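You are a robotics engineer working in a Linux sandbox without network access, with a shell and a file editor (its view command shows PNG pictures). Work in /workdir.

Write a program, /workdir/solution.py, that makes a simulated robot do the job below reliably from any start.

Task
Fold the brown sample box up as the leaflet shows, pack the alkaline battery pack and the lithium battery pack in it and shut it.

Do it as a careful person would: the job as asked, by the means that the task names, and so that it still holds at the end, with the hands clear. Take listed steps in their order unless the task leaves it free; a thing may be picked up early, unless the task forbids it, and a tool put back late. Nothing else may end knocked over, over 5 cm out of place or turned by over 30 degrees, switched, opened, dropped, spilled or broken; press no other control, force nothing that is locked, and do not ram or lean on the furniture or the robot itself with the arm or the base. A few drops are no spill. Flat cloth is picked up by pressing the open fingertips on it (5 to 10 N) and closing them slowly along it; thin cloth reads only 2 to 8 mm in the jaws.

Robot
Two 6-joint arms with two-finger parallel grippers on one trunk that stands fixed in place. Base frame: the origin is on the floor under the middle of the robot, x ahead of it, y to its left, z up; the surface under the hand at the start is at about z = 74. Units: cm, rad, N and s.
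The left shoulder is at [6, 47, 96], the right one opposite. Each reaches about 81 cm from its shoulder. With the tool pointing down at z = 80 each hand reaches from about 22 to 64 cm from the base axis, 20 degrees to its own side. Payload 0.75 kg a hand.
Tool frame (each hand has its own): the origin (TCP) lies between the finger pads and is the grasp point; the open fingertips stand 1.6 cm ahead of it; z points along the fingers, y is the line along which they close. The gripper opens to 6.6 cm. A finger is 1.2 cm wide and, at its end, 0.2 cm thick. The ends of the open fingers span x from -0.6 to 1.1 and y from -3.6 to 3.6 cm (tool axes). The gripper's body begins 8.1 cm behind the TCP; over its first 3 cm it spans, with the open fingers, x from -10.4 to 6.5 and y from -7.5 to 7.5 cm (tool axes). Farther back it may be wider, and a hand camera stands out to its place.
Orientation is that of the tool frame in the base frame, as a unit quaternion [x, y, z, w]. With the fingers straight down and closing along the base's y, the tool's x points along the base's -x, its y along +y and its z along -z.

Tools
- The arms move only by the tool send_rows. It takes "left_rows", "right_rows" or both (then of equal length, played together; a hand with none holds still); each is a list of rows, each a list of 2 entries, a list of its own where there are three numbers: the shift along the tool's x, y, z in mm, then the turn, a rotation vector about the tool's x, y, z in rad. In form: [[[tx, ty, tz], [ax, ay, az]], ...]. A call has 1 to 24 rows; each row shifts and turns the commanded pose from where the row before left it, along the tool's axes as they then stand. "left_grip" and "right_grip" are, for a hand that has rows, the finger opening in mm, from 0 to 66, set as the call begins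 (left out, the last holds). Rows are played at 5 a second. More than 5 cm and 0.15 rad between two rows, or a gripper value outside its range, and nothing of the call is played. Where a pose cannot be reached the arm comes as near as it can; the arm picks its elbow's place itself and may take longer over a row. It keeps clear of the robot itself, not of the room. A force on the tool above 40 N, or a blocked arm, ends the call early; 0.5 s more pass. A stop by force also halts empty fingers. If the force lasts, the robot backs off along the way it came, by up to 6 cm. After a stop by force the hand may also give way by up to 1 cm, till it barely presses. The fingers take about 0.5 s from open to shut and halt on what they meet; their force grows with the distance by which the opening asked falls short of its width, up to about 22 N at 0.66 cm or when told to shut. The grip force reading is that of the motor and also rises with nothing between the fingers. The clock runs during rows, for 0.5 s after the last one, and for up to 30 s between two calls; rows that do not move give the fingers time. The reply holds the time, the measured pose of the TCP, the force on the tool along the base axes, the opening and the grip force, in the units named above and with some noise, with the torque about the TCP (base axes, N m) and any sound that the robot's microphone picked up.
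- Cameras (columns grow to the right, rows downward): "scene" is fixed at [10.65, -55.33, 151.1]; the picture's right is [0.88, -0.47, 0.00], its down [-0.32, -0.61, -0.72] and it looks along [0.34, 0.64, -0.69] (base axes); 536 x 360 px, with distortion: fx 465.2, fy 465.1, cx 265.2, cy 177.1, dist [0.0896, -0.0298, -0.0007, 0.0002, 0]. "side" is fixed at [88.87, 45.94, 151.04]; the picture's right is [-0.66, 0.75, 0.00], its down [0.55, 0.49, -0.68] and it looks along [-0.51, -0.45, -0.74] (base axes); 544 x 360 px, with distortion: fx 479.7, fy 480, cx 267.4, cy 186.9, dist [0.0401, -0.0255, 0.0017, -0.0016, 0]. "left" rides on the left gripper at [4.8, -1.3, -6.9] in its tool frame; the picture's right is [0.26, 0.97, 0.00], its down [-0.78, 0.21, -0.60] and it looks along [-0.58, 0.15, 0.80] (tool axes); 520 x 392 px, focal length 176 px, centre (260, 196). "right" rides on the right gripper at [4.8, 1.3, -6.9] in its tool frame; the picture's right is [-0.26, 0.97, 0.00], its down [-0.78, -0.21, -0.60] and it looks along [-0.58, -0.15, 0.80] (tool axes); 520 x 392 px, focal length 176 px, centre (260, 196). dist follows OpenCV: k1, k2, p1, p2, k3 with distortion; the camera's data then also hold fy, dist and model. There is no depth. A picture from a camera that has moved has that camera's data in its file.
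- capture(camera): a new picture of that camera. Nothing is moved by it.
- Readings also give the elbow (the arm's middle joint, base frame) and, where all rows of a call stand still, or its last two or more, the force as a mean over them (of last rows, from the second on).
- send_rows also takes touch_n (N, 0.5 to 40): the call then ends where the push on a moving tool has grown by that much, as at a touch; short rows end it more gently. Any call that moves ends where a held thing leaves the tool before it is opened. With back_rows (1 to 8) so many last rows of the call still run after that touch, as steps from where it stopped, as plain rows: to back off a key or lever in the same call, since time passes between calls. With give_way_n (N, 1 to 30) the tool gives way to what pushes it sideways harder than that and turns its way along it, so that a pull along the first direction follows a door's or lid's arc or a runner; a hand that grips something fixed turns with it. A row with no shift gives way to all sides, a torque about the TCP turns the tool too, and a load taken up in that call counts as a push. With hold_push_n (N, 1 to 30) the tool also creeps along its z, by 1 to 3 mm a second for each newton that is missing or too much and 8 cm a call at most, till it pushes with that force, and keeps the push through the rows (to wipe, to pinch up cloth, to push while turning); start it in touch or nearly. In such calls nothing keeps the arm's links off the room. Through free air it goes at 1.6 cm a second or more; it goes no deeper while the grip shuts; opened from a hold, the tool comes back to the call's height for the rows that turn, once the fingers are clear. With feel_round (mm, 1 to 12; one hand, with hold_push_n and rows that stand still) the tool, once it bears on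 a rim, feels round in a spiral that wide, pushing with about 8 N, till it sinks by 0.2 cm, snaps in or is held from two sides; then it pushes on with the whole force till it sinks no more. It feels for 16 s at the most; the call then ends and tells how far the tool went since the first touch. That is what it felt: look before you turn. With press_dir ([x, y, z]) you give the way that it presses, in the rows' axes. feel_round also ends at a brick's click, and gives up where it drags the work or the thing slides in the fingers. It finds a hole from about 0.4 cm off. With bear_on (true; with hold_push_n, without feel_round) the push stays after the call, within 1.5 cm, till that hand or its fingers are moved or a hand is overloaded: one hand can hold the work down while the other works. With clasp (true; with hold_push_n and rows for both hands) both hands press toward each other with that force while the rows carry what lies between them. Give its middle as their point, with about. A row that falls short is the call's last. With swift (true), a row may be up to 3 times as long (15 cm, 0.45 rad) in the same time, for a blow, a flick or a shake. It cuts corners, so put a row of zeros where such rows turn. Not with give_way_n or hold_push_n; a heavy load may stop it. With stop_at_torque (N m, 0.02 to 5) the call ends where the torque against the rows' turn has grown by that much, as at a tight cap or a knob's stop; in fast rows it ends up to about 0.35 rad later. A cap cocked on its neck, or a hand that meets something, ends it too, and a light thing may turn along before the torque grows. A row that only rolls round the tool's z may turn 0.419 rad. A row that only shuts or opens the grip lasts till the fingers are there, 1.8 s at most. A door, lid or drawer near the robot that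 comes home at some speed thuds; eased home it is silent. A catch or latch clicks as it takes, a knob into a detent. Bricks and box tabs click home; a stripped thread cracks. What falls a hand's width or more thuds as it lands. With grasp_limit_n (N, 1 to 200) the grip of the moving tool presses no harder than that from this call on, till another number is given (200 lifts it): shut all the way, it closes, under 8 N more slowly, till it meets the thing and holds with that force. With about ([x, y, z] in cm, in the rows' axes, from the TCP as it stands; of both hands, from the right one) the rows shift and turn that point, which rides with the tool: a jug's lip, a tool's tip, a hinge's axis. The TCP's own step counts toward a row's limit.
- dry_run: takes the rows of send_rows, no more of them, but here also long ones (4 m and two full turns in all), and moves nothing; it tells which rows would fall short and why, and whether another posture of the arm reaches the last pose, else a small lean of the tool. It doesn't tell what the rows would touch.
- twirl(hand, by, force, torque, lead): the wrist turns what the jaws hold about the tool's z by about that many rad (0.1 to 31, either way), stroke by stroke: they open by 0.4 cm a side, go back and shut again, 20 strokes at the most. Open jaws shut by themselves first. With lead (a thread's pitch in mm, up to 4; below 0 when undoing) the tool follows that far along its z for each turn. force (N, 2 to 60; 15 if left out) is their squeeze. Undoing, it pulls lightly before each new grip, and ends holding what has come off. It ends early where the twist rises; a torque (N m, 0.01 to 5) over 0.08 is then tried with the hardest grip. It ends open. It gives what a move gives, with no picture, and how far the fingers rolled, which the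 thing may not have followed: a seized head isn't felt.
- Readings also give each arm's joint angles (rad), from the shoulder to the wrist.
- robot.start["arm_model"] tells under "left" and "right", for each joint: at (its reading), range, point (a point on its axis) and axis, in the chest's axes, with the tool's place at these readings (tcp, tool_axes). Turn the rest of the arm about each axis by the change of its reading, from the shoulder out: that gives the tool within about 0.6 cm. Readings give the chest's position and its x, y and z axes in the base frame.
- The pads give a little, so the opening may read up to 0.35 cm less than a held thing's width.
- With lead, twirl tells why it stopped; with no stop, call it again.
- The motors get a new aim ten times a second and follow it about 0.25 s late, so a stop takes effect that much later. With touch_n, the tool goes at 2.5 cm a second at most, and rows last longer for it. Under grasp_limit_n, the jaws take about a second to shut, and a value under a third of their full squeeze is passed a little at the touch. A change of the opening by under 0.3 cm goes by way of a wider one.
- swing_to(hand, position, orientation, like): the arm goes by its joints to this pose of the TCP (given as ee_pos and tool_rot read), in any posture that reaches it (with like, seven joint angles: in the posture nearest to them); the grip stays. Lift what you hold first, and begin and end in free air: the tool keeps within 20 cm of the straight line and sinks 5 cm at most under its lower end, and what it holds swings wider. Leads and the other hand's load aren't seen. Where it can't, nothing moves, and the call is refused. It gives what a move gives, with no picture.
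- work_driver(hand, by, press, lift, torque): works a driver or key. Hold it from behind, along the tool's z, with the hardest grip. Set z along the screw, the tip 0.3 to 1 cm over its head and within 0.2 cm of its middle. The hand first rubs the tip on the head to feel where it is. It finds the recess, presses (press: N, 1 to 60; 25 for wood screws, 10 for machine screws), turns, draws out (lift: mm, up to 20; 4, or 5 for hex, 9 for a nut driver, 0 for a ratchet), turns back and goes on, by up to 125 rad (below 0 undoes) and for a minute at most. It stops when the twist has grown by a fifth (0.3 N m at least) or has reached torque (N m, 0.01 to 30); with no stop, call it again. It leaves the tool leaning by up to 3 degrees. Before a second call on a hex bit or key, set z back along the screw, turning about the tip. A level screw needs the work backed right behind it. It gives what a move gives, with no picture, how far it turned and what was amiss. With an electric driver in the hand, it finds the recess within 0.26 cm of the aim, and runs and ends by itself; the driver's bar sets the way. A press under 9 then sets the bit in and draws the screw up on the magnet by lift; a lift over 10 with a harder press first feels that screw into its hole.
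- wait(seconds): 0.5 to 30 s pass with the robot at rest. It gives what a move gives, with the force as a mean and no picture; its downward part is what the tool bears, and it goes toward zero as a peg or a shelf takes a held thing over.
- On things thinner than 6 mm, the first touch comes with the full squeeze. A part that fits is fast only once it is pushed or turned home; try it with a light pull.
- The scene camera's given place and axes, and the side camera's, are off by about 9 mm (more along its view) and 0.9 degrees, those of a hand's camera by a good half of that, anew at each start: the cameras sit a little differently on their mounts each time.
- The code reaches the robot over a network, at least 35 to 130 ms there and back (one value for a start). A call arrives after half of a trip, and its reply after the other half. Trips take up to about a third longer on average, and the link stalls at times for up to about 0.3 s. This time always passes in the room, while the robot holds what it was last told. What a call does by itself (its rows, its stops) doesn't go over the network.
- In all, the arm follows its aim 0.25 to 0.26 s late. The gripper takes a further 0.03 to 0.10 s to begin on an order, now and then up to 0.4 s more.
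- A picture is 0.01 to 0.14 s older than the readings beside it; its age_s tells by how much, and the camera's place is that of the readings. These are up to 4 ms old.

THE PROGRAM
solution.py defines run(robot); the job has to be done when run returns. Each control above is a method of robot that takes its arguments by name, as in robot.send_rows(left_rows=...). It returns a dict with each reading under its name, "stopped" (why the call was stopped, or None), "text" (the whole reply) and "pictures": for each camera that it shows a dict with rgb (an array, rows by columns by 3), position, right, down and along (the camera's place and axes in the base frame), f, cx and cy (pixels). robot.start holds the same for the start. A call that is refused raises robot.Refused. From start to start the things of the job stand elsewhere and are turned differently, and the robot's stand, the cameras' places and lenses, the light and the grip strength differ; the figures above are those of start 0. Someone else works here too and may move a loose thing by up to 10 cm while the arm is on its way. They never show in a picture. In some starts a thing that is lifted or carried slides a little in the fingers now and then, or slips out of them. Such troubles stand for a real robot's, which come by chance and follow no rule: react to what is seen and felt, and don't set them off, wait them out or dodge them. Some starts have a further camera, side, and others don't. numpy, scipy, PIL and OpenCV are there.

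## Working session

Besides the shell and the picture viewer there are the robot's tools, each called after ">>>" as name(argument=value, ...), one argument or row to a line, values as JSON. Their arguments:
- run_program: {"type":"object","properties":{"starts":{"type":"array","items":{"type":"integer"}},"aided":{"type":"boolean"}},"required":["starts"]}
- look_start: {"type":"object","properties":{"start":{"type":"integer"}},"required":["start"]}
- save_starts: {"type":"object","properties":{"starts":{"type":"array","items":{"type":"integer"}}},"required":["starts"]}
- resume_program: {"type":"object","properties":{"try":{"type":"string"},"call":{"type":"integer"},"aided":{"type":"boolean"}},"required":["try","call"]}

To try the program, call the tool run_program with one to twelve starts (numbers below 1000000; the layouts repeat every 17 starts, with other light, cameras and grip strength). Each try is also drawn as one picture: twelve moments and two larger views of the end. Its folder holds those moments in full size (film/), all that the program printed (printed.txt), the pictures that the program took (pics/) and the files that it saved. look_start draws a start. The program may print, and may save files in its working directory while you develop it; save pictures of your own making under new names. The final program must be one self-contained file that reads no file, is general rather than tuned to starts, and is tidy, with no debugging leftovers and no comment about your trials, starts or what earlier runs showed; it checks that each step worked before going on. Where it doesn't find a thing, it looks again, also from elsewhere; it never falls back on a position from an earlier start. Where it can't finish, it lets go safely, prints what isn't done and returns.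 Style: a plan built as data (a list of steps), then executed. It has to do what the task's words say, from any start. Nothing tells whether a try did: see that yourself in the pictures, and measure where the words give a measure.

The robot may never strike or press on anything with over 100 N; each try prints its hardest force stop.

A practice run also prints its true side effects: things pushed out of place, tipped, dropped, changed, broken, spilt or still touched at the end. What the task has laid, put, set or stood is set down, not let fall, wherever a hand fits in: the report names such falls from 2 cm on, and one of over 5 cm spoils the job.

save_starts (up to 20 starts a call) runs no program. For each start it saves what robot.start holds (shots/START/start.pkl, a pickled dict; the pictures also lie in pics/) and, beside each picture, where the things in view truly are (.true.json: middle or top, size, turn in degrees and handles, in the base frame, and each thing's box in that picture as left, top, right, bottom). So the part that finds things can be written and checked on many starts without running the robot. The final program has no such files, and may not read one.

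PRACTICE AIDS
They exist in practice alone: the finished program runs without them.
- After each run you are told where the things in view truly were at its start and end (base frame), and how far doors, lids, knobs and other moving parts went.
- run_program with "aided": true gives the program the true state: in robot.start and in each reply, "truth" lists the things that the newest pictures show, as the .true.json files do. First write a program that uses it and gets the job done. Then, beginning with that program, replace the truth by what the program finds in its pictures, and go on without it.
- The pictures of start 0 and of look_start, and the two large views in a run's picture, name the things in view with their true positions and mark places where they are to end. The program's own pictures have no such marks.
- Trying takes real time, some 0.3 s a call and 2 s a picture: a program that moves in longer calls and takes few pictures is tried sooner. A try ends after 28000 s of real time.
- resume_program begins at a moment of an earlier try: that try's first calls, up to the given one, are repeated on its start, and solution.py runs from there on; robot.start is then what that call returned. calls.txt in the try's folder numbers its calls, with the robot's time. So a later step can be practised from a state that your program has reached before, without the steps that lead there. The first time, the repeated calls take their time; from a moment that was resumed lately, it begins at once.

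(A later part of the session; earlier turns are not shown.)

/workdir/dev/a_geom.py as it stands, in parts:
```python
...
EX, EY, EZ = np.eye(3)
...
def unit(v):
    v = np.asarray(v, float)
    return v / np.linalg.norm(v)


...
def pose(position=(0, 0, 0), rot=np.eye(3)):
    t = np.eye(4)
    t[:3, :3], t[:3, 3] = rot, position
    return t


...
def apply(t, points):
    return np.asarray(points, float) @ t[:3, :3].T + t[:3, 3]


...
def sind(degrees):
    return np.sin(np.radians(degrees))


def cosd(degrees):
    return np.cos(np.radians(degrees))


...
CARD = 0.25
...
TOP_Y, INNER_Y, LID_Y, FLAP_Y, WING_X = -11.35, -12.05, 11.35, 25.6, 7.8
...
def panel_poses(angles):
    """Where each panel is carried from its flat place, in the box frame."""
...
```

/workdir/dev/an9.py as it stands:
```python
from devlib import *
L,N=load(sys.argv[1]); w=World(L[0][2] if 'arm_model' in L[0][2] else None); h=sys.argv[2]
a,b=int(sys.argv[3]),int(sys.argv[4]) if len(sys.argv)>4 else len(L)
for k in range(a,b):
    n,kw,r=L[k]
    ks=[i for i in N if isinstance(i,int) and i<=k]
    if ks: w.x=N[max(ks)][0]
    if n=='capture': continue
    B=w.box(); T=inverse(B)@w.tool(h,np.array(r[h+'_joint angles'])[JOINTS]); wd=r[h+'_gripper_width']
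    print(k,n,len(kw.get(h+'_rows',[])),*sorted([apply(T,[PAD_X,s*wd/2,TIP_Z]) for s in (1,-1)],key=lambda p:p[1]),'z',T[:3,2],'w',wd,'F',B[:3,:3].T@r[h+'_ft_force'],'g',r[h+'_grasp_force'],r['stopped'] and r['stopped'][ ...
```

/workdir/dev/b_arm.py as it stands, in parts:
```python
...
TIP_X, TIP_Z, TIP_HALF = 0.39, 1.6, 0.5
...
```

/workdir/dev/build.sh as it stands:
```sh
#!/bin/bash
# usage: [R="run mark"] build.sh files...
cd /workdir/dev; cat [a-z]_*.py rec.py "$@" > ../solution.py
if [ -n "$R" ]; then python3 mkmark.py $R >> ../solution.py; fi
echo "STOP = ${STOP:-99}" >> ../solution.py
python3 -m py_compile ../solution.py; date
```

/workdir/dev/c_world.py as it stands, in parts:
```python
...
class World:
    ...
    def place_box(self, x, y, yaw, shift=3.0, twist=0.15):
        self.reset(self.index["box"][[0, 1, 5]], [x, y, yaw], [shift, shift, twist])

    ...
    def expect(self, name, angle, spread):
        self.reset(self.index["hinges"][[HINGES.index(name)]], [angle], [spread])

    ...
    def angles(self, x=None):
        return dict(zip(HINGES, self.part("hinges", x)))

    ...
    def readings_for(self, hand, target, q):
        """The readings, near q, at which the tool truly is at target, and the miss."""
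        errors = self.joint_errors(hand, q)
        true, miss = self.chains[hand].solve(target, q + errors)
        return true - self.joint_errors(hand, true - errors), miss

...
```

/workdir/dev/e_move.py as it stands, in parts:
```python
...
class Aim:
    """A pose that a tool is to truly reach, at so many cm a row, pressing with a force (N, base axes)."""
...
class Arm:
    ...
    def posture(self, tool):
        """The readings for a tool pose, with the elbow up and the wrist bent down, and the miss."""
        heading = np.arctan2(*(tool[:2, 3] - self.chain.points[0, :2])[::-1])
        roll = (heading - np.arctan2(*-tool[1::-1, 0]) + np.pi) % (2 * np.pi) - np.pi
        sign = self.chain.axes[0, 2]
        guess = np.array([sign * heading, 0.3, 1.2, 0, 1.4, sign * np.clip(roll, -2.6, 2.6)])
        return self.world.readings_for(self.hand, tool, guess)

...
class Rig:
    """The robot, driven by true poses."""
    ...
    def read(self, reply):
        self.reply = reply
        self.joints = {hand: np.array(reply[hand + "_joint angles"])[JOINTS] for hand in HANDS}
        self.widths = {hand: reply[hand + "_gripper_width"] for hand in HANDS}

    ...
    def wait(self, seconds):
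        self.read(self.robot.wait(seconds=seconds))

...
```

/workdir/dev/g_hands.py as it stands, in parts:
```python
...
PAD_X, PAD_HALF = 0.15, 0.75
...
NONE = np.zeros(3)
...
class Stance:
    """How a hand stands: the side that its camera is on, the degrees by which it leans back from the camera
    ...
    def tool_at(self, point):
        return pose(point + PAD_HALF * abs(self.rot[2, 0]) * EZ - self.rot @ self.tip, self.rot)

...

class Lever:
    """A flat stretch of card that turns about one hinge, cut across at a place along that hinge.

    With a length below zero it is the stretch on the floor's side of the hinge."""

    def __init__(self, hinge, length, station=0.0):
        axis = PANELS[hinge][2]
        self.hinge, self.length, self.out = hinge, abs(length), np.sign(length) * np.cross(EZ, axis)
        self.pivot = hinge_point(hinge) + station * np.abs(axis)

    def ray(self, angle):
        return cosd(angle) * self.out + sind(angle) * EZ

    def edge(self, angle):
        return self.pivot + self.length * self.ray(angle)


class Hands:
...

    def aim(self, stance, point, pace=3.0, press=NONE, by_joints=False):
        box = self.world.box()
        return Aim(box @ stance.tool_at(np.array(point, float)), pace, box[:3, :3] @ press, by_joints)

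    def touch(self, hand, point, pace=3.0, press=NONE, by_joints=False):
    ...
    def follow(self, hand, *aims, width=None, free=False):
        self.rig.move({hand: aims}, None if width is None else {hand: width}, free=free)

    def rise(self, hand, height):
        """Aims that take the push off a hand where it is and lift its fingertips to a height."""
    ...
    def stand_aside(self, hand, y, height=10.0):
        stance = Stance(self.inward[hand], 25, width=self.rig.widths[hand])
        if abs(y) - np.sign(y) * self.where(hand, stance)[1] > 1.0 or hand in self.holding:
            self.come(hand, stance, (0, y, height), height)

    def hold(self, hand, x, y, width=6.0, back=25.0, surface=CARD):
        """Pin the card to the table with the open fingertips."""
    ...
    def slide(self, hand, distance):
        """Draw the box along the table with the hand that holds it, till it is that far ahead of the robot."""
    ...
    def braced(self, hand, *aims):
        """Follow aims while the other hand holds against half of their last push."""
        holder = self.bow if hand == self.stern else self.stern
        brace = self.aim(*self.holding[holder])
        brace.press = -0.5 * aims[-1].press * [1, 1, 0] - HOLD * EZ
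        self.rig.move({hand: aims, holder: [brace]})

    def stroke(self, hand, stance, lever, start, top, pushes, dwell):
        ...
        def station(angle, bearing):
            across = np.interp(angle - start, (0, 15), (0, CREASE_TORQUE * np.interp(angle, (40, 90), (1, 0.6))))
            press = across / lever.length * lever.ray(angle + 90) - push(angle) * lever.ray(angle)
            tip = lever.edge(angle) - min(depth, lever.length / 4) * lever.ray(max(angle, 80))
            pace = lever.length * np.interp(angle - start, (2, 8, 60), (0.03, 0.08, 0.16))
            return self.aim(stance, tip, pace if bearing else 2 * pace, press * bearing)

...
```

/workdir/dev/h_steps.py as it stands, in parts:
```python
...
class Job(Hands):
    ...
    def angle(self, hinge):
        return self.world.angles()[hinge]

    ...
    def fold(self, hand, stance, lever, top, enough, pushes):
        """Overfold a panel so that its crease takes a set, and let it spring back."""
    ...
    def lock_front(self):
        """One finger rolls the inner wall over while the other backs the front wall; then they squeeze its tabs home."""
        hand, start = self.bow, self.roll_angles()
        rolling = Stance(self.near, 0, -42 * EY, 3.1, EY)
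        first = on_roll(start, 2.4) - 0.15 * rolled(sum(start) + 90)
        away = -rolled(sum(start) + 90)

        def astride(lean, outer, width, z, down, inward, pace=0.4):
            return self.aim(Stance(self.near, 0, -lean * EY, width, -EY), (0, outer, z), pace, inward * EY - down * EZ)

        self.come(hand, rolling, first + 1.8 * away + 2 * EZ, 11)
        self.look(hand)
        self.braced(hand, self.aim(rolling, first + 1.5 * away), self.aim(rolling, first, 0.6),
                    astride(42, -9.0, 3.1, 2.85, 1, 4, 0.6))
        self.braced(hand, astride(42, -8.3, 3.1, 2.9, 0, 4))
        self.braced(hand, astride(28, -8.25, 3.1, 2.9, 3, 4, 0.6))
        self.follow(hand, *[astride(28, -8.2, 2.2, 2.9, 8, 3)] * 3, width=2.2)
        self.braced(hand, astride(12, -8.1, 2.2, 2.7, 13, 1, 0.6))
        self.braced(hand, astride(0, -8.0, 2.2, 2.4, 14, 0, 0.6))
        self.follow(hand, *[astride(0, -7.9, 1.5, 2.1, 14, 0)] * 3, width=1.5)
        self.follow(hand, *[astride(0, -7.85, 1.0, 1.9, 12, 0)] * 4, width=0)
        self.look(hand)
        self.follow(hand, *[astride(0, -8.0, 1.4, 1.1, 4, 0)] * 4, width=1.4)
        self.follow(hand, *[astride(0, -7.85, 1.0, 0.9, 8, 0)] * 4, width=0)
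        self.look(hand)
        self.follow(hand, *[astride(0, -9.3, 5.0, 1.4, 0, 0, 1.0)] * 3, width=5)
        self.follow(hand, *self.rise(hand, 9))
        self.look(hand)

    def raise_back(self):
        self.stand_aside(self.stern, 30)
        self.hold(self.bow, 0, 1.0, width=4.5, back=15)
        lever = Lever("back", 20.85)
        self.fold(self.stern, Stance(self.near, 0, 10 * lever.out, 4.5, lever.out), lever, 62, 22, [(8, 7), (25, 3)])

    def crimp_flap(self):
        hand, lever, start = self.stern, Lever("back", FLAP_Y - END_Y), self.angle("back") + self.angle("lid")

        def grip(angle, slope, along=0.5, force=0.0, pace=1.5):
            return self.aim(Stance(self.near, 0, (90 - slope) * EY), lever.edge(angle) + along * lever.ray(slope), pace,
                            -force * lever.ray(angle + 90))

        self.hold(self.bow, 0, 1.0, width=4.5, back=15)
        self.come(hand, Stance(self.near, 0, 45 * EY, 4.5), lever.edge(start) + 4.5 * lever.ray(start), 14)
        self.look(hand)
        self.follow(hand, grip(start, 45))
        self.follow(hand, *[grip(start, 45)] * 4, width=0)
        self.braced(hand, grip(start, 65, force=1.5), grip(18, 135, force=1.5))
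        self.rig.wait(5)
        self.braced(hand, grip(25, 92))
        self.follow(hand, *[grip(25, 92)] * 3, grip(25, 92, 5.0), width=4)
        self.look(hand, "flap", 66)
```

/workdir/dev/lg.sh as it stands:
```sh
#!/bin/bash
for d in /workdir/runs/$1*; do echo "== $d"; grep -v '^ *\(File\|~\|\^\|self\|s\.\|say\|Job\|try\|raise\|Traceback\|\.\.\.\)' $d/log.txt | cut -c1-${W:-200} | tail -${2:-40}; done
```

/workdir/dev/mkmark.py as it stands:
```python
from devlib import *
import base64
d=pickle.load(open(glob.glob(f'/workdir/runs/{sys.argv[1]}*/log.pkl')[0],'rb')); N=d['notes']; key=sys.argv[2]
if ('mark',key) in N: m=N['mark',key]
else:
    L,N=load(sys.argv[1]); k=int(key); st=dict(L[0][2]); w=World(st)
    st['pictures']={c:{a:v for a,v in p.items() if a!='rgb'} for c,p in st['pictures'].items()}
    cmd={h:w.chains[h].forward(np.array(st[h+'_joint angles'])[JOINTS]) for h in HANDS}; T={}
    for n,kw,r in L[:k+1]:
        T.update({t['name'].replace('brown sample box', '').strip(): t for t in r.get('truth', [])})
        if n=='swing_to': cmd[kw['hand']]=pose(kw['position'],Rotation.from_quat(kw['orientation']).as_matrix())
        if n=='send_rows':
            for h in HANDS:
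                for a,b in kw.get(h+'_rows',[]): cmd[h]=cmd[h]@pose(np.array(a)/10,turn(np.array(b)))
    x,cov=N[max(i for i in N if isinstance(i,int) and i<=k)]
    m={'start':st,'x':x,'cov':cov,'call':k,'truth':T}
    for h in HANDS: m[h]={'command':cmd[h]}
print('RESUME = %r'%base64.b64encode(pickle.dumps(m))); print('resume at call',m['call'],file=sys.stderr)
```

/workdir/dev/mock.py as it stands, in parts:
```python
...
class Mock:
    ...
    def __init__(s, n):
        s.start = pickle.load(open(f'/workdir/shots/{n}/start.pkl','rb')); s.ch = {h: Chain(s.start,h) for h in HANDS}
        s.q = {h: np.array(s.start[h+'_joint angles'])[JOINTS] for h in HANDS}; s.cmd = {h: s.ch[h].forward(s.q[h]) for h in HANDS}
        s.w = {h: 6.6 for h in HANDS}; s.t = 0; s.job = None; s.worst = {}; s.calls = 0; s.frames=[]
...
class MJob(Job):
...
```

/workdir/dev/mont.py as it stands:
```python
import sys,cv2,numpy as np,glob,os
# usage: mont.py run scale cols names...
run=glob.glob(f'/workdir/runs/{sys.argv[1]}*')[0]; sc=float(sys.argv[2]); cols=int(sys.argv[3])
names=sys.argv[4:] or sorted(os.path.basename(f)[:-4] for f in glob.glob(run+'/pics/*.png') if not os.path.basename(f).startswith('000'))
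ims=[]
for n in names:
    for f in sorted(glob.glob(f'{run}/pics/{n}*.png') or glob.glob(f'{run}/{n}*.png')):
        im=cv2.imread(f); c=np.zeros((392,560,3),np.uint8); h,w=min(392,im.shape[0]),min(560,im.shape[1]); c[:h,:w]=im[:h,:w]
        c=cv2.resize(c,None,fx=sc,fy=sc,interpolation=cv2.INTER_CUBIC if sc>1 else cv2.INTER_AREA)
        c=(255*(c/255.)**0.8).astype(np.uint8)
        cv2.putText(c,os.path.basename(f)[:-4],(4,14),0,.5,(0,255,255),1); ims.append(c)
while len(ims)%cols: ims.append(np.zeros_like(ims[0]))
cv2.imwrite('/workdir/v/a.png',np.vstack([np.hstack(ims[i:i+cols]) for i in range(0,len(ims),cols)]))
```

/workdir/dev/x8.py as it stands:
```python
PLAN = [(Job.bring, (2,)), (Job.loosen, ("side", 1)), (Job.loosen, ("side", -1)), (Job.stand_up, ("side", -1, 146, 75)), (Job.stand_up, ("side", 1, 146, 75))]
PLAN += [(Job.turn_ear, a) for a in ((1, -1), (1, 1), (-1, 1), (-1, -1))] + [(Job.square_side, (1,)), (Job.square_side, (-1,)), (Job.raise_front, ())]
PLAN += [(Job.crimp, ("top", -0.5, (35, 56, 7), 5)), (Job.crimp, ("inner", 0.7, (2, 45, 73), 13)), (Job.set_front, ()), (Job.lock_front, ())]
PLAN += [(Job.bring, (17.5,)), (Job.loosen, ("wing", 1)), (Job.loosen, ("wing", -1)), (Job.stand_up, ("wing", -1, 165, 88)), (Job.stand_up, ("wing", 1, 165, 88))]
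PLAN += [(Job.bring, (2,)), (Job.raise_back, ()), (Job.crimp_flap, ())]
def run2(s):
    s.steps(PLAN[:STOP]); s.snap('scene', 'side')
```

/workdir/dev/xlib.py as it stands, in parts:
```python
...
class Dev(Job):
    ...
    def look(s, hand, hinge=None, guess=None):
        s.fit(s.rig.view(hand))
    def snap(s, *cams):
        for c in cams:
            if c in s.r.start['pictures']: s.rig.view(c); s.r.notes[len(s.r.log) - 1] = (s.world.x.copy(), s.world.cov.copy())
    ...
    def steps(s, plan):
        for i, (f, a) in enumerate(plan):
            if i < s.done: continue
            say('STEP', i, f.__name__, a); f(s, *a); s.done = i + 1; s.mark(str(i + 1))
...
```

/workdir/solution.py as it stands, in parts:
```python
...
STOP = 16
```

```bash
cd /workdir/dev; cp h_steps.py old/h_steps_033.py; python3 - <<'E'
import re
s=open('h_steps.py').read()
a=s.index('        self.braced(hand, astride(42, -8.3, 3.1, 2.9, 0, 4))'); b=s.index('        self.follow(hand, *[astride(0, -9.3')
s=s[:a]+'''        self.braced(hand, astride(42, -8.3, 3.1, 2.8, 1, 4))
        self.braced(hand, astride(25, -8.25, 3.1, 2.9, 5, 2, 0.6))
        self.braced(hand, astride(10, -8.15, 3.1, 2.6, 9, 1, 0.6))
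        self.braced(hand, astride(0, -8.1, 3.1, 2.1, 9, 1, 0.6))
        self.follow(hand, *[astride(0, -8.0, 2.2, 1.6, 8, 2)] * 3, width=2.2)
        self.follow(hand, *[astride(0, -7.9, 1.5, 1.2, 7, 2)] * 3, width=1.5)
        self.follow(hand, *[astride(0, -7.85, 1.0, 1.0, 8, 2)] * 4, width=0)
        self.look(hand)
'''+s[b:]
a=s.index('    def raise_back(self):')
s=s[:a]+'''    def raise_back(self):
        self.stand_aside(self.stern, 30)
        self.hold(self.bow, 0, 2.0, width=4.5)
        lever = Lever("back", 20.85)
        self.fold(self.stern, Stance(self.near, 0, 10 * lever.out, 4.5, lever.out), lever, 88, 38, [(8, 7), (25, 3), (60, 0)])

    def lid(self):
        """The lid's place in the box frame, and the ways along it toward the flap and out of its inner face."""
        place = panel_poses(self.world.angles())["lid"]
        return place, place[:3, 1], place[:3, 2]

    def along_lid(self, tool, width):
        """Bring the stern hand to a pose at the lid from beyond the flap's end, and look on the way."""
        def standing_off(distance):
            return self.aim_at(pose(distance * self.lid()[1]) @ tool(), 3.0, by_joints=distance > 8)

        self.follow(self.stern, *self.rise(self.stern, 12), standing_off(10))
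        self.follow(self.stern, standing_off(7.5), width=width, free=True)
        self.look(self.stern)
        self.follow(self.stern, standing_off(4), self.aim_at(tool(), 1.0))

    def leave_lid(self, width):
        tool = self.rig.tool(self.stern)
        way = self.world.box()[:3, :3] @ self.lid()[1]
        self.follow(self.stern, *[Aim(tool)] * 3, Aim(pose(4 * way) @ tool, 1.5), width=width)

    def twist_wing(self, s):
        """Grip a wing by its end and roll the hand about its crease."""
        hand, wing = self.stern, ("wing", s * int(self.near[0]))

        def grip(angle):
            place, along, inner = self.lid()
            ray = cosd(angle) * wing[1] * EX + sind(angle) * inner
            return pointing(apply(place, (wing[1] * WING_X, 22.4, CARD / 2)) + 2.0 * ray, -along - 0.3 * ray, ray)

        self.hold(self.bow, 0, 2.0, width=4.5)
        start = self.angle(wing)
        self.along_lid(lambda: grip(start), 2.6)
        self.follow(hand, *[self.aim_at(grip(start))] * 4, width=0)
        self.braced(hand, *[self.aim_at(grip(a), 1.0) for a in np.linspace(start, 120, 7)[1:]])
        self.rig.wait(5)
        self.braced(hand, *[self.aim_at(grip(a), 1.0) for a in (100, 85, 70)])
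        self.leave_lid(1.6)
        self.look(hand, wing, 68)

    def pinch_wing(self, s, slant=20):
        """Squeeze a wing down on the lid, with the jaws so slanted that it stops short of lying flat."""
        hand, wing = self.stern, ("wing", s * int(self.near[0]))

        def jaws():
            place, along, inner = self.lid()
            out = wing[1] * EX
            closing, across = cosd(slant) * inner + sind(slant) * out, cosd(slant) * out - sind(slant) * inner
            return pointing(apply(place, (wing[1] * WING_X, 21.0, CARD / 2)) + 1.1 * closing - 0.2 * across, -along, across)

        self.hold(self.bow, 0, 2.0, width=4.5)
        self.along_lid(jaws, 5.4)
        self.follow(hand, *[self.aim_at(jaws())] * 4, width=0)
        self.rig.wait(4)
        self.look(hand)
        self.leave_lid(5.6)
        self.look(hand, wing, 93)

'''+s[s.index('    def crimp_flap(self):'):].replace("self.hold(self.bow, 0, 1.0, width=4.5, back=15)","self.hold(self.bow, 0, 2.0, width=4.5)")
open('h_steps.py','w').write(s)
s=open('g_hands.py').read()
s=s.replace('''class Lever:''','''def pointing(tip, ahead, camera):
    """The tool pose with the fingertips' middle at tip, the fingers pointing ahead and the camera to that side."""
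    z = unit(ahead)
    y = unit(np.cross(z, camera))
    rot = np.column_stack([np.cross(y, z), y, z])
    return pose(tip - rot @ [PAD_X, 0, TIP_Z], rot)


class Lever:''')
s=s.replace('''    def aim(self, stance, point, pace=3.0, press=NONE, by_joints=False):
        box = self.world.box()
        return Aim(box @ stance.tool_at(np.array(point, float)), pace, box[:3, :3] @ press, by_joints)
''','''    def aim_at(self, tool, pace=3.0, press=NONE, by_joints=False):
        box = self.world.box()
        return Aim(box @ tool, pace, box[:3, :3] @ press, by_joints)

    def aim(self, stance, point, pace=3.0, press=NONE, by_joints=False):
        return self.aim_at(stance.tool_at(np.array(point, float)), pace, press, by_joints)
''')
open('g_hands.py','w').write(s)
open('x8.py','w').write('''PLAN = [(Job.bring, (2,)), (Job.loosen, ("side", 1)), (Job.loosen, ("side", -1)), (Job.stand_up, ("side", -1, 154, 87)), (Job.stand_up, ("side", 1, 146, 87))]
PLAN += [(Job.turn_ear, a) for a in ((1, -1), (1, 1), (-1, 1), (-1, -1))] + [(Job.square_side, (1,)), (Job.square_side, (-1,)), (Job.raise_front, ())]
PLAN += [(Job.crimp, ("top", -0.5, (28, 92, 7), 5)), (Job.set_front, ()), (Job.lock_front, ())]
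PLAN += [(Job.raise_back, ()), (Job.twist_wing, (1,)), (Job.pinch_wing, (1,)), (Job.twist_wing, (-1,)), (Job.pinch_wing, (-1,)), (Job.crimp_flap, ())]
def run2(s):
    s.steps(PLAN[:STOP]); s.snap('scene', 'side')
''')
E
cat m1.py clear.py devlib.py
```

```text
from mock import *
exec(open(os.environ.get('X','x8.py')).read())
for n in map(int,sys.argv[1].split(',')):
    m=Mock(n); rig=Rig(m); t=truth(n)['brown sample box']; rig.world.place_box(*t['centre'][:2],np.radians(t['yaw'])); j=MJob(rig)
    m.job=j; j.measure_room(); print(j.room)
    for f,a in PLAN[:int(sys.argv[2]) if len(sys.argv)>2 else 99]:
        try: f(j,*a)
        except Failed as e: print(e)
        if f.__name__=='lock_front':
            for h in ROLL+(('side',1),('side',-1)): rig.world.expect(h,90,1)
        report(m,f'{n} '+f.__name__+str(a))
from devlib import *
def spheres(hand, T, w, joints=None):
    s = 1 if hand == 'right' else -1
    S = []
    for k in (1, -1):
        S += [(0.25, k*(w/2+.1), 1.2, .5), (0.2, k*(w/2+.55), -.3, 1.0), (0, k*(w/2+1), -2.5, 1.6), (0, k*(w/2+1.4), -5, 2.2)]
    S += [(0, y, -10, 2.6) for y in (-5.2, -2.6, 0, 2.6, 5.2)] + [(-5, 0, -11, 2.6), (-8.1, 0, -10, 2.6), (4.6, 1.3*s, -8.7, 2.5), (0, 0, -13.5, 3.5), (0, 0, -17, 3.3), (0,0,-20.5,3.2)]
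    S = np.array(S); P = apply(T, S[:, :3]); r = S[:, 3]
    if joints is not None:
        f = np.linspace(joints[4], joints[2], 7)[1:]; P = np.vstack([P, f]); r = np.r_[r, [3.2]*6]
    return P, r
LAB = ['tip','f1','f2','f3']*2 + ['rail']*5 + ['br1','br2','cam','body','body','wrist'] + ['arm']*6
def between(a, b):
    d = np.linalg.norm(a[0][:, None] - b[0], axis=2) - a[1][:, None] - b[1]
    i, j = np.unravel_index(d.argmin(), d.shape); return d.min(), LAB[i] + '-' + LAB[j]
gy, gx = np.nonzero(LABELS[::10, ::10] >= 0); FLAT = np.c_[gx/2-14, gy/2-18, gx*0+.125]; FLATL = LABELS[::10, ::10][gy, gx]
def cloud(angles, root='floor'):
    P = panel_poses(angles); back = inverse(P[root]); out = FLAT.copy()
    for i, n in enumerate(NAMES): out[FLATL == i] = apply(back @ P[n], FLAT[FLATL == i])
    return out
def to_box(a, C, skip=('tip', 'f1')):
    keep = np.array([l not in skip for l in LAB[:len(a[1])]]); P, r = a[0][keep], a[1][keep]
    d = np.linalg.norm(P[:, None] - C, axis=2) - r[:, None] - .125; i, j = np.unravel_index(d.argmin(), d.shape)
    t = P[:, 2] - r; L = np.array(LAB[:len(a[1])])[keep]
    return (d.min(), L[i] + '-' + str(NAMES[FLATL[j]])) if d.min() < t.min() else (t.min(), L[t.argmin()] + '-table')
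import pickle, sys, glob, os, numpy as np, cv2
np.set_printoptions(precision=2,suppress=True,linewidth=200)
D='/workdir/dev/'
def source(files): return ''.join(open(D+f).read() for f in files)
def parts(): return sorted(os.path.basename(f) for f in glob.glob(D+'[a-z]_*.py'))
exec(compile(source(parts()),'sol','exec'))
def load(run):
    f=glob.glob(f'/workdir/runs/{run}*/log.pkl')[0]; d=pickle.load(open(f,'rb')); L=d['log']; last={}
    for n,kw,r in L:
        for k,v in last.items():
            if k not in('pictures','stopped','text'): r.setdefault(k,v)
        last=r
        for p in r['pictures'].values(): p['rgb']=cv2.imdecode(p['rgb'],1)
    return L,d['notes']
def view_of(r,cam):
    return View(cam,r['pictures'][cam],{h:np.array(r[h+'_joint angles'])[JOINTS] for h in HANDS},{h:r[h+'_gripper_width'] for h in HANDS})
def overlay(w,v,x=None,S=2,mask=True):
    x=w.x if x is None else x
    im=cv2.resize(v.lens['rgb'][...,::-1],None,fx=S,fy=S,interpolation=cv2.INTER_CUBIC); im=(255*(im/255.)**.8).astype(np.uint8)
    m=robot_mask(w,v); e=Edges(w,v,x,m)
    for p,k in zip(e.pixels,e.kind): cv2.circle(im,tuple((((p+.5)*S-.5)*4).round().astype(int)),5,[(255,0,0),(0,160,0),(0,0,255)][k],-1,shift=2)
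    if mask: cv2.drawContours(im,cv2.findContours(cv2.resize(m,None,fx=S,fy=S),cv2.RETR_LIST,cv2.CHAIN_APPROX_SIMPLE)[0],-1,(0,255,255),1)
    return im
def sheet(ims,cols,name='a'):
    H=max(i.shape[0] for i in ims);W=max(i.shape[1] for i in ims); out=np.zeros((H*-(-len(ims)//cols),W*cols,3),np.uint8)
    for k,i in enumerate(ims): out[k//cols*H:k//cols*H+i.shape[0],k%cols*W:k%cols*W+i.shape[1]]=i
    cv2.imwrite(f'/workdir/v/{name}.png',out)
```

```bash
cd /workdir/dev; python3 m1.py 6,5 2>&1 | grep -v 'turn_ear\|square\|loosen' | cut -c1-260
```

```text
{1: np.float64(41.5), -1: 38}
6 bring(2,) t=12 hands:3.8
6 stand_up('side', -1, 154, 87) t=127 llim:10.7([ 36.  59.  54.  29.  62. -65.]#42) hands:1.9(br2-cam#45)
6 stand_up('side', 1, 146, 87) t=184 lwrist:12.6 hands:3.9 rbox:0.9(f3-('side', -1)#51)
6 raise_front() t=408 hands:4.4 rbox:0.9(f3-('ear', 1, 1)#131)
6 crimp('top', -0.5, (28, 92, 7), 5) t=433 llim:7.8([ 56.  62.  50. -20.  99.  58.]#153) hands:3.2 lbox:0.4(f3-inner#155) rbox:0.9(f3-('ear', -1, 1)#146)
6 set_front() t=433 
6 lock_front() t=454 hands:4.3 lbox:-1.2(f3-inner#166) rbox:1.1(f3-('ear', -1, 1)#157)
6 raise_back() t=486 hands:6.1 rbox:1.3(f3-('ear', -1, 1)#169)
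6 twist_wing(1,) t=508 rwrist:9.0 hands:13.6 rbox:0.2(f3-flap#185)
6 pinch_wing(1,) t=523 hands:13.1 rbox:-1.4(f3-flap#192)
the right hand cannot reach [ 48.1 -23.1  93.8]
6 twist_wing(-1,) t=523 
6 pinch_wing(-1,) t=538 rlim:3.8([  26.   30.   97.   55.   47. -171.]#197) hands:11.6 rbox:-1.4(f3-flap#198)
6 crimp_flap() t=560 hands:5.8 rbox:-2.0(f3-flap#208)
{1: np.float64(38.0), -1: np.float64(29.32340858854856)}
5 bring(2,) t=13 hands:5.6
5 stand_up('side', -1, 154, 87) t=127 rplate:-0.5 hands:1.9(cam-br2#45)
5 stand_up('side', 1, 146, 87) t=185 rwrist:9.3 rplate:0.6 hands:3.9 lbox:0.8(f3-('side', 1)#51)
5 raise_front() t=409 hands:4.4 lbox:0.9(f3-('ear', 1, 1)#131)
5 crimp('top', -0.5, (28, 92, 7), 5) t=434 hands:3.2 lbox:0.9(f3-('ear', 1, 1)#146) rbox:0.4(f3-inner#155)
5 set_front() t=434 
5 lock_front() t=455 hands:4.3 lbox:1.1(f3-('ear', 1, 1)#157) rbox:-1.2(f3-inner#166)
5 raise_back() t=487 hands:6.1 lbox:1.3(f3-('ear', 1, 1)#169)
the left hand cannot reach [19.2 16.5 86.3]
5 twist_wing(1,) t=490 lwrist:7.4 hands:18.5
5 pinch_wing(1,) t=503 hands:13.1 lbox:-1.4(f3-flap#186)
the left hand cannot reach [39.4 23.1 93.8]
5 twist_wing(-1,) t=503 
the left hand cannot reach [37.2 17.4 89.1]
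5 pinch_wing(-1,) t=509 llim:3.4([  24.    8.  119.   55.   48. -172.]#190) hands:14.7 lbox:1.4(f3-flap#189)
5 crimp_flap() t=530 hands:5.8 lbox:-2.0(f3-flap#198)
```

```bash
cd /workdir/dev; python3 - <<'E'
s=open('h_steps.py').read()
s=s.replace("+ 2.0 * ray, -along - 0.3 * ray, ray)","+ 2.0 * ray, -along - 0.25 * ray, s * ray)").replace("- 0.2 * across, -along, across)","- 0.2 * across, -along, s * across)")
open('h_steps.py','w').write(s)
E
cat > t1.py <<'E'
from mock import *
m=Mock(6); rig=Rig(m); j=MJob.__new__(MJob); w=rig.world
for xc in (36,38,41):
  for yc in (2,6):
    w.place_box(xc,yc,np.pi); Job.__init__(j,rig); arm=rig.arms['right']
    for back in (40,48,55):
        w.expect('back',back,1); out=[]
        for s in (1,-1):
            Q=[]
            for angle in range(0,121,15):
                place,along,inner=j.lid(); ray=cosd(angle)*s*EX+sind(angle)*inner
                T=w.box()@pointing(apply(place,(s*WING_X,22.4,CARD/2))+2*ray,-along-.25*ray,s*ray)
                q,mi=arm.posture(T) if not Q else w.readings_for('right',T,q); Q.append(np.r_[np.degrees(q),mi])
            Q=np.array(Q); out.append('q4 %d..%d q5 %d..%d q6 %d..%d miss %.1f'%(*np.array([Q.min(0),Q.max(0)]).T[3:6].ravel(),Q[:,6].max()))
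        print(xc,yc,back,' | '.join(out))
E
python3 t1.py
```

```text
36 2 40 q4 59..137 q5 19..41 q6 -82..104 miss 0.0 | q4 45..57 q5 35..68 q6 -132..-20 miss 0.0
36 2 48 q4 35..122 q5 11..42 q6 -63..127 miss 0.0 | q4 31..48 q5 37..67 q6 -109..-7 miss 0.0
36 2 55 q4 13..59 q5 8..47 q6 1..144 miss 0.0 | q4 19..40 q5 42..69 q6 -92..3 miss 0.0
36 6 40 q4 58..144 q5 15..38 q6 -83..110 miss 0.0 | q4 44..58 q5 33..66 q6 -125..-16 miss 0.0
36 6 48 q4 30..127 q5 8..41 q6 -63..133 miss 0.0 | q4 29..48 q5 37..66 q6 -101..-2 miss 0.0
36 6 55 q4 8..38 q5 7..47 q6 26..150 miss 0.0 | q4 17..40 q5 44..70 q6 -86..8 miss 0.0
38 2 40 q4 57..130 q5 20..42 q6 -79..105 miss 0.0 | q4 44..56 q5 37..70 q6 -130..-17 miss 0.0
38 2 48 q4 35..113 q5 13..44 q6 -57..127 miss 0.0 | q4 31..47 q5 39..69 q6 -109..-5 miss 0.0
38 2 55 q4 16..60 q5 10..49 q6 -1..143 miss 0.0 | q4 19..39 q5 44..72 q6 -93..4 miss 0.0
38 6 40 q4 56..137 q5 17..40 q6 -79..111 miss 0.0 | q4 43..57 q5 35..68 q6 -123..-13 miss 0.0
38 6 48 q4 31..117 q5 10..43 q6 -56..133 miss 0.0 | q4 29..47 q5 39..69 q6 -102..-1 miss 0.0
38 6 55 q4 11..44 q5 9..49 q6 17..148 miss 0.0 | q4 17..39 q5 46..73 q6 -87..10 miss 0.0
41 2 40 q4 54..122 q5 23..45 q6 -74..106 miss 0.0 | q4 42..54 q5 40..73 q6 -128..-13 miss 0.0
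41 2 48 q4 35..103 q5 16..47 q6 -50..126 miss 0.0 | q4 30..46 q5 42..74 q6 -108..-2 miss 0.0
41 2 55 q4 18..59 q5 14..51 q6 -4..141 miss 0.0 | q4 19..38 q5 48..77 q6 -94..7 miss 0.0
41 6 40 q4 53..128 q5 19..43 q6 -73..112 miss 0.0 | q4 41..55 q5 38..72 q6 -121..-9 miss 0.0
41 6 48 q4 31..104 q5 13..46 q6 -46..132 miss 0.0 | q4 28..46 q5 43..73 q6 -102..2 miss 0.0
41 6 55 q4 14..47 q5 12..52 q6 11..146 miss 0.0 | q4 17..38 q5 50..79 q6 -89..12 miss 0.0
```

```bash
cd /workdir/dev; python3 - <<'E'
s=open('h_steps.py').read()
s=s.replace("""        self.hold(self.bow, 0, 2.0, width=4.5)
        start = self.angle(wing)""","""        self.hold(self.bow, 0, 2.0, width=4.5)
        self.slide(self.bow, self.room[s])
        start = self.angle(wing)""")
open('h_steps.py','w').write(s)
E
python3 m1.py 6 2>&1 | tail -6 | cut -c1-200;  R="021 3" ./build.sh xlib.py x8.py
```

```text
6 raise_back() t=486 hands:6.1 rbox:1.3(f3-('ear', -1, 1)#169)
6 twist_wing(1,) t=510 hands:13.7 lbox:0.8(f3-('side', -1)#181) rbox:-0.0(f3-flap#186)
6 pinch_wing(1,) t=525 hands:13.1 rbox:-1.4(f3-flap#193)
6 twist_wing(-1,) t=549 hands:12.8 lbox:0.8(f3-('side', 1)#196) rbox:0.2(f3-flap#201)
6 pinch_wing(-1,) t=563 hands:11.4 rbox:-1.1(f3-flap#208)
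6 crimp_flap() t=581 hands:5.8 rbox:-2.0(f3-flap#218)
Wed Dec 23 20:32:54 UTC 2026resume at call 46
```

>>> resume_program(
  try="021_start6",
  call=46,
  aided=true,
)

```text
start 6: the program ran to its end; ended at 200 s after 44 calls; force stops 0; side effects: sample box is still touched; picture: runs/034_start6/film.png
truly, at the start (base frame, cm): brown sample box middle [43.4, -2.2, 74.1], turned -176.0 degrees; alkaline battery pack middle [34.4, 30.0, 74.9], turned 106.0 degrees; brown sample box inside top [43.4, -2.4, 74.3], turned -176.0 degrees; lithium battery pack middle [49.7, 22.7, 74.9], turned 64.0 degrees; brown sample box right side middle [33.4, -2.9, 74.1], turned to 0.0 degrees (shut 90.0, open 0.0); brown sample box right front ear middle [32.7, 6.6, 74.1], turned to 0.0 degrees (shut 90.0, open 0.0); brown sample box right back ear middle [34.1, -12.3, 74.1], turned to 0.0 degrees (shut 90.0, open 0.0); brown sample box front wall middle [42.7, 7.3, 74.1], turned to -0.0 degrees (shut 90.0, open 0.0); brown sample box back wall middle [44.1, -11.7, 74.1], turned to -0.0 degrees (shut 90.0, open 0.0); brown sample box wall top middle [42.6, 9.5, 74.1], turned to 0.0 degrees (shut 90.0, open 0.0); brown sample box inner wall middle [42.4, 11.6, 74.1], turned to 0.0 degrees (shut 90.0, open 0.0); brown sample box left side middle [53.4, -1.5, 74.1], turned to 0.0 degrees (shut 90.0, open 0.0); brown sample box right lid wing middle [35.7, -21.6, 74.1], turned to 0.0 degrees (shut 90.0, open 0.0); yellow t-shirt middle [61.5, 42.0, 75.1], its own corners (two of the hem, then the upper outer ends) [[73.5, 44.4, 75.3], [73.3, 37.8, 74.9], [64.7, 35.0, 74.9], [64.8, 49.2, 75.1]], the middle of its top edge [74.0, 42.2, 74.8], 27%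 lying open; brown sample box lid middle [44.8, -20.7, 74.1], turned to -0.0 degrees (shut 90.0, open 0.0); brown sample box left front ear middle [52.7, 8.1, 74.1], turned to 0.0 degrees (shut 90.0, open 0.0)
truly, at the end (base frame, cm): brown sample box middle [36.1, 0.9, 74.1], turned -173.0 degrees; alkaline battery pack middle [34.4, 30.0, 74.9], turned 106.0 degrees; brown sample box inside top [36.1, 0.7, 74.3], turned -173.0 degrees; lithium battery pack middle [49.7, 22.7, 74.9], turned 64.0 degrees; brown sample box back wall middle [37.3, -8.6, 74.1], turned to 0.2 degrees (shut 90.0, open 0.0); brown sample box left side middle [44.4, 1.9, 76.0], turned to 85.6 degrees (shut 90.0, open 0.0); brown sample box left front ear middle [43.5, 11.5, 76.0], turned to -8.9 degrees (shut 90.0, open 0.0); brown sample box left back ear middle [45.8, -7.4, 75.9], turned to -8.8 degrees (shut 90.0, open 0.0); brown sample box right side middle [26.3, -0.3, 74.8], turned to 21.8 degrees (shut 90.0, open 0.0); brown sample box right back ear middle [27.5, -9.7, 74.8], turned to 0.5 degrees (shut 90.0, open 0.0); brown sample box front wall middle [34.9, 10.3, 74.2], turned to 0.3 degrees (shut 90.0, open 0.0); brown sample box wall top middle [34.7, 12.5, 74.2], turned to 1.0 degrees (shut 90.0, open 0.0); brown sample box lid middle [38.4, -17.5, 74.2], turned to -0.2 degrees (shut 90.0, open 0.0); brown sample box right front ear middle [25.2, 9.2, 74.8], turned to 0.1 degrees (shut 90.0, open 0.0); brown sample box inner wall middle [34.4, 14.7, 74.2], turned to -0.0 degrees (shut 90.0, open 0.0); brown sample box left lid wing middle [47.5, -16.6, 74.2], turned to 1.3 degrees (shut 90.0, open 0.0)
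truly, parts that move: brown sample box right side turns from 90 (shut) to 0 (open) degrees: 0 at the start, 0 to 21.9 on the way, 21.8 at the end; brown sample box right front ear turns from 90 (shut) to 0 (open) degrees: 0 at the start, 0 to 0.1 on the way, 0.1 at the end; brown sample box right back ear turns from 90 (shut) to 0 (open) degrees: 0 at the start, 0 to 0.6 on the way, 0.5 at the end; brown sample box front wall turns from 90 (shut) to 0 (open) degrees: -0 at the start, -0 to 0.9 on the way, 0.3 at the end; brown sample box back wall turns from 90 (shut) to 0 (open) degrees: -0 at the start, -0 to 0.4 on the way, 0.2 at the end; brown sample box wall top turns from 90 (shut) to 0 (open) degrees: 0 at the start, 0 to 1.2 on the way, 1 at the end; brown sample box inner wall turns from 90 (shut) to 0 (open) degrees: 0 at the start, 0 to 0 on the way, -0 at the end; brown sample box left side turns from 90 (shut) to 0 (open) degrees: 0 at the start, 0 to 143.9 on the way, 85.6 at the end
7, in fold
    raise Failed(f"the {lever.hinge} does not stay up")
<run_path>.Failed: the ('side', -1) does not stay up
```

```bash
cd /workdir/dev; W=150 ./lg.sh 034 400 | grep -v '^   look' | sed 's/ [34][0-9]\.[0-9] -\?[0-9]*\.[0-9] -\?1[78][0-9]//' | grep -v '^  r' | awk '/STEP 12/{f=1} f||/MARK|Fail/'
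```

```text
<run_path>.Failed: the ('side', -1) does not stay up
```

```bash
cd /workdir/dev; W=150 ./lg.sh 034 400 | grep -v '^   look' | sed 's/ [34][0-9]\.[0-9] -\?[0-9]*\.[0-9] -\?1[78][0-9]//' | grep 'ls=1[0-9][0-9]\|7\.8 e'; python3 an9.py 034 left 8 | grep 'wait' ; python3 mont.py 034 1 2 ; ls ../runs/034*/film
```

```text
  l -3.4 -3.2 2.1 e -0.3 -0.1 0.5 F -6 -1 13 #60 t127 | lbe=-5 lfe=-5 ls=137 rs=22
  l -3.3 -3.2 1.8 e -0.7 -0.2 0.6 F -10 3 13 #69 t147 | lbe=-7 lfe=-7 ls=138 rs=22
  l -9.7 -3.2 7.8 e -0.1 -0.3 -0.6 F -0 1 -6 #71 t158 | ls=84 rs=22
  l -3.2 -3.2 1.6 e -0.8 -0.2 0.8 F -5 -3 17 #78 t168 | lbe=-10 lfe=-10 ls=139 rs=22
  l -3.2 -3.2 1.6 e -0.7 -0.0 0.9 F -6 0 15 #87 t190 | lbe=-14 lfe=-14 ls=141 rs=22
15 wait 0 [-1.36 -3.28  2.95] [-5.81 -3.25  2.19] z [ 0.15  0.43 -0.89] w 4.52 F [-3.45 -1.24 13.2 ] g 0.8 None []
24 wait 0 [-6.16 -3.43  1.98] [-1.66 -3.43  2.71] z [ 0.15  0.43 -0.89] w 4.56 F [-5.25 -1.91 12.3 ] g 1.1 None []
33 wait 0 [-1.68 -3.39  2.64] [-6.14 -3.39  1.93] z [ 0.14  0.43 -0.89] w 4.52 F [-5.26 -0.52 15.1 ] g 0.5 None []
42 wait 0 [-6.17 -3.28  1.94] [-1.67 -3.27  2.67] z [ 0.14  0.43 -0.89] w 4.56 F [-8.15  0.8  14.71] g 0.8 None []
00_94s.png
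01_100s.png
02_105s.png
03_116s.png
04_126s.png
05_136s.png
06_158s.png
07_168s.png
08_179s.png
09_190s.png
10_200s.png
11_200s.png
```

```bash
cd /workdir/dev; sed -i 's/np.interp(angle, (40, 90), (1, 0.6))/np.interp(angle, (40, 90, 130, 145), (1, 0.6, 0.6, 1.7))/' g_hands.py; sed -i 's/154, 87/150, 80/; s/146, 87/146, 80/' x8.py;  R="021 3" ./build.sh xlib.py x8.py
```

```text
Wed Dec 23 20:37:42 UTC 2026resume at call 46
```

>>> resume_program(
  try="021_start6",
  call=46,
  aided=true,
)

```text
start 6: the program ran to its end; ended at 573 s after 209 calls; force stops 0; side effects: sample box is still touched; picture: runs/035_start6/film.png
truly, at the start (base frame, cm): brown sample box middle [43.4, -2.2, 74.1], turned -176.0 degrees; alkaline battery pack middle [34.4, 30.0, 74.9], turned 106.0 degrees; brown sample box inside top [43.4, -2.4, 74.3], turned -176.0 degrees; lithium battery pack middle [49.7, 22.7, 74.9], turned 64.0 degrees; brown sample box right side middle [33.4, -2.9, 74.1], turned to 0.0 degrees (shut 90.0, open 0.0); brown sample box right front ear middle [32.7, 6.6, 74.1], turned to 0.0 degrees (shut 90.0, open 0.0); brown sample box right back ear middle [34.1, -12.3, 74.1], turned to 0.0 degrees (shut 90.0, open 0.0); brown sample box front wall middle [42.7, 7.3, 74.1], turned to -0.0 degrees (shut 90.0, open 0.0); brown sample box back wall middle [44.1, -11.7, 74.1], turned to -0.0 degrees (shut 90.0, open 0.0); brown sample box wall top middle [42.6, 9.5, 74.1], turned to 0.0 degrees (shut 90.0, open 0.0); brown sample box inner wall middle [42.4, 11.6, 74.1], turned to 0.0 degrees (shut 90.0, open 0.0); brown sample box left side middle [53.4, -1.5, 74.1], turned to 0.0 degrees (shut 90.0, open 0.0); brown sample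 box right lid wing middle [35.7, -21.6, 74.1], turned to 0.0 degrees (shut 90.0, open 0.0); yellow t-shirt middle [61.5, 42.0, 75.1], its own corners (two of the hem, then the upper outer ends) [[73.5, 44.4, 75.3], [73.3, 37.8, 74.9], [64.7, 35.0, 74.9], [64.8, 49.2, 75.1]], the middle of its top edge [74.0, 42.2, 74.8], 27% lying open; brown sample box lid middle [44.8, -20.7, 74.1], turned to -0.0 degrees (shut 90.0, open 0.0); brown sample box left front ear middle [52.7, 8.1, 74.1], turned to 0.0 degrees (shut 90.0, open 0.0)
truly, at the end (base frame, cm): brown sample box middle [36.4, 1.6, 74.1], turned -176.0 degrees; alkaline battery pack middle [34.4, 30.0, 74.9], turned 106.0 degrees; brown sample box inside top [36.4, 1.4, 74.3], turned -176.0 degrees; lithium battery pack middle [49.7, 22.7, 74.9], turned 64.0 degrees; brown sample box left side middle [44.6, 2.1, 76.0], turned to 89.1 degrees (shut 90.0, open 0.0); brown sample box left back ear middle [42.9, -5.0, 76.0], turned to 97.6 degrees (shut 90.0, open 0.0); brown sample box right side middle [28.2, 1.1, 76.0], turned to 87.6 degrees (shut 90.0, open 0.0); brown sample box back wall middle [37.0, -7.9, 74.1], turned to 0.1 degrees (shut 90.0, open 0.0); brown sample box right back ear middle [30.8, -6.2, 76.1], turned to 88.1 degrees (shut 90.0, open 0.0); brown sample box inner wall middle [35.9, 9.5, 78.1], turned to 62.2 degrees (shut 90.0, open 0.0); brown sample box front wall middle [35.9, 10.4, 75.6], turned to 52.0 degrees (shut 90.0, open 0.0); brown sample box left front ear middle [41.8, 9.3, 76.0], turned to 89.3 degrees (shut 90.0, open 0.0); brown sample box right front ear middle [30.0, 8.6, 76.1], turned to 87.7 degrees (shut 90.0, open 0.0); brown sample box wall top middle [35.8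, 11.4, 77.4], turned to 55.2 degrees (shut 90.0, open 0.0); brown sample box lid middle [37.6, -16.9, 74.2], turned to -0.1 degrees (shut 90.0, open 0.0); brown sample box lid flap middle [38.1, -25.4, 74.2], turned to 0.2 degrees (shut 90.0, open 0.0)
truly, parts that move: brown sample box right side turns from 90 (shut) to 0 (open) degrees: 0 at the start, 0 to 151.3 on the way, 87.6 at the end; brown sample box right front ear turns from 90 (shut) to 0 (open) degrees: 0 at the start, -47.7 to 156.2 on the way, 87.7 at the end; brown sample box right back ear turns from 90 (shut) to 0 (open) degrees: 0 at the start, -47.6 to 151.7 on the way, 88.1 at the end; brown sample box front wall turns from 90 (shut) to 0 (open) degrees: -0 at the start, -0 to 90.9 on the way, 52 at the end; brown sample box back wall turns from 90 (shut) to 0 (open) degrees: -0 at the start, -0 to 1.8 on the way, 0.1 at the end; brown sample box wall top turns from 90 (shut) to 0 (open) degrees: 0 at the start, 0 to 97.8 on the way, 55.2 at the end; brown sample box inner wall turns from 90 (shut) to 0 (open) degrees: 0 at the start, 0 to 107.7 on the way, 62.2 at the end; brown sample box left side turns from 90 (shut) to 0 (open) degrees: 0 at the start, 0 to 155 on the way, 89.1 at the end
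 line 977, in fold
    raise Failed(f"the {lever.hinge} does not stay up")
<run_path>.Failed: the back does not stay up
```

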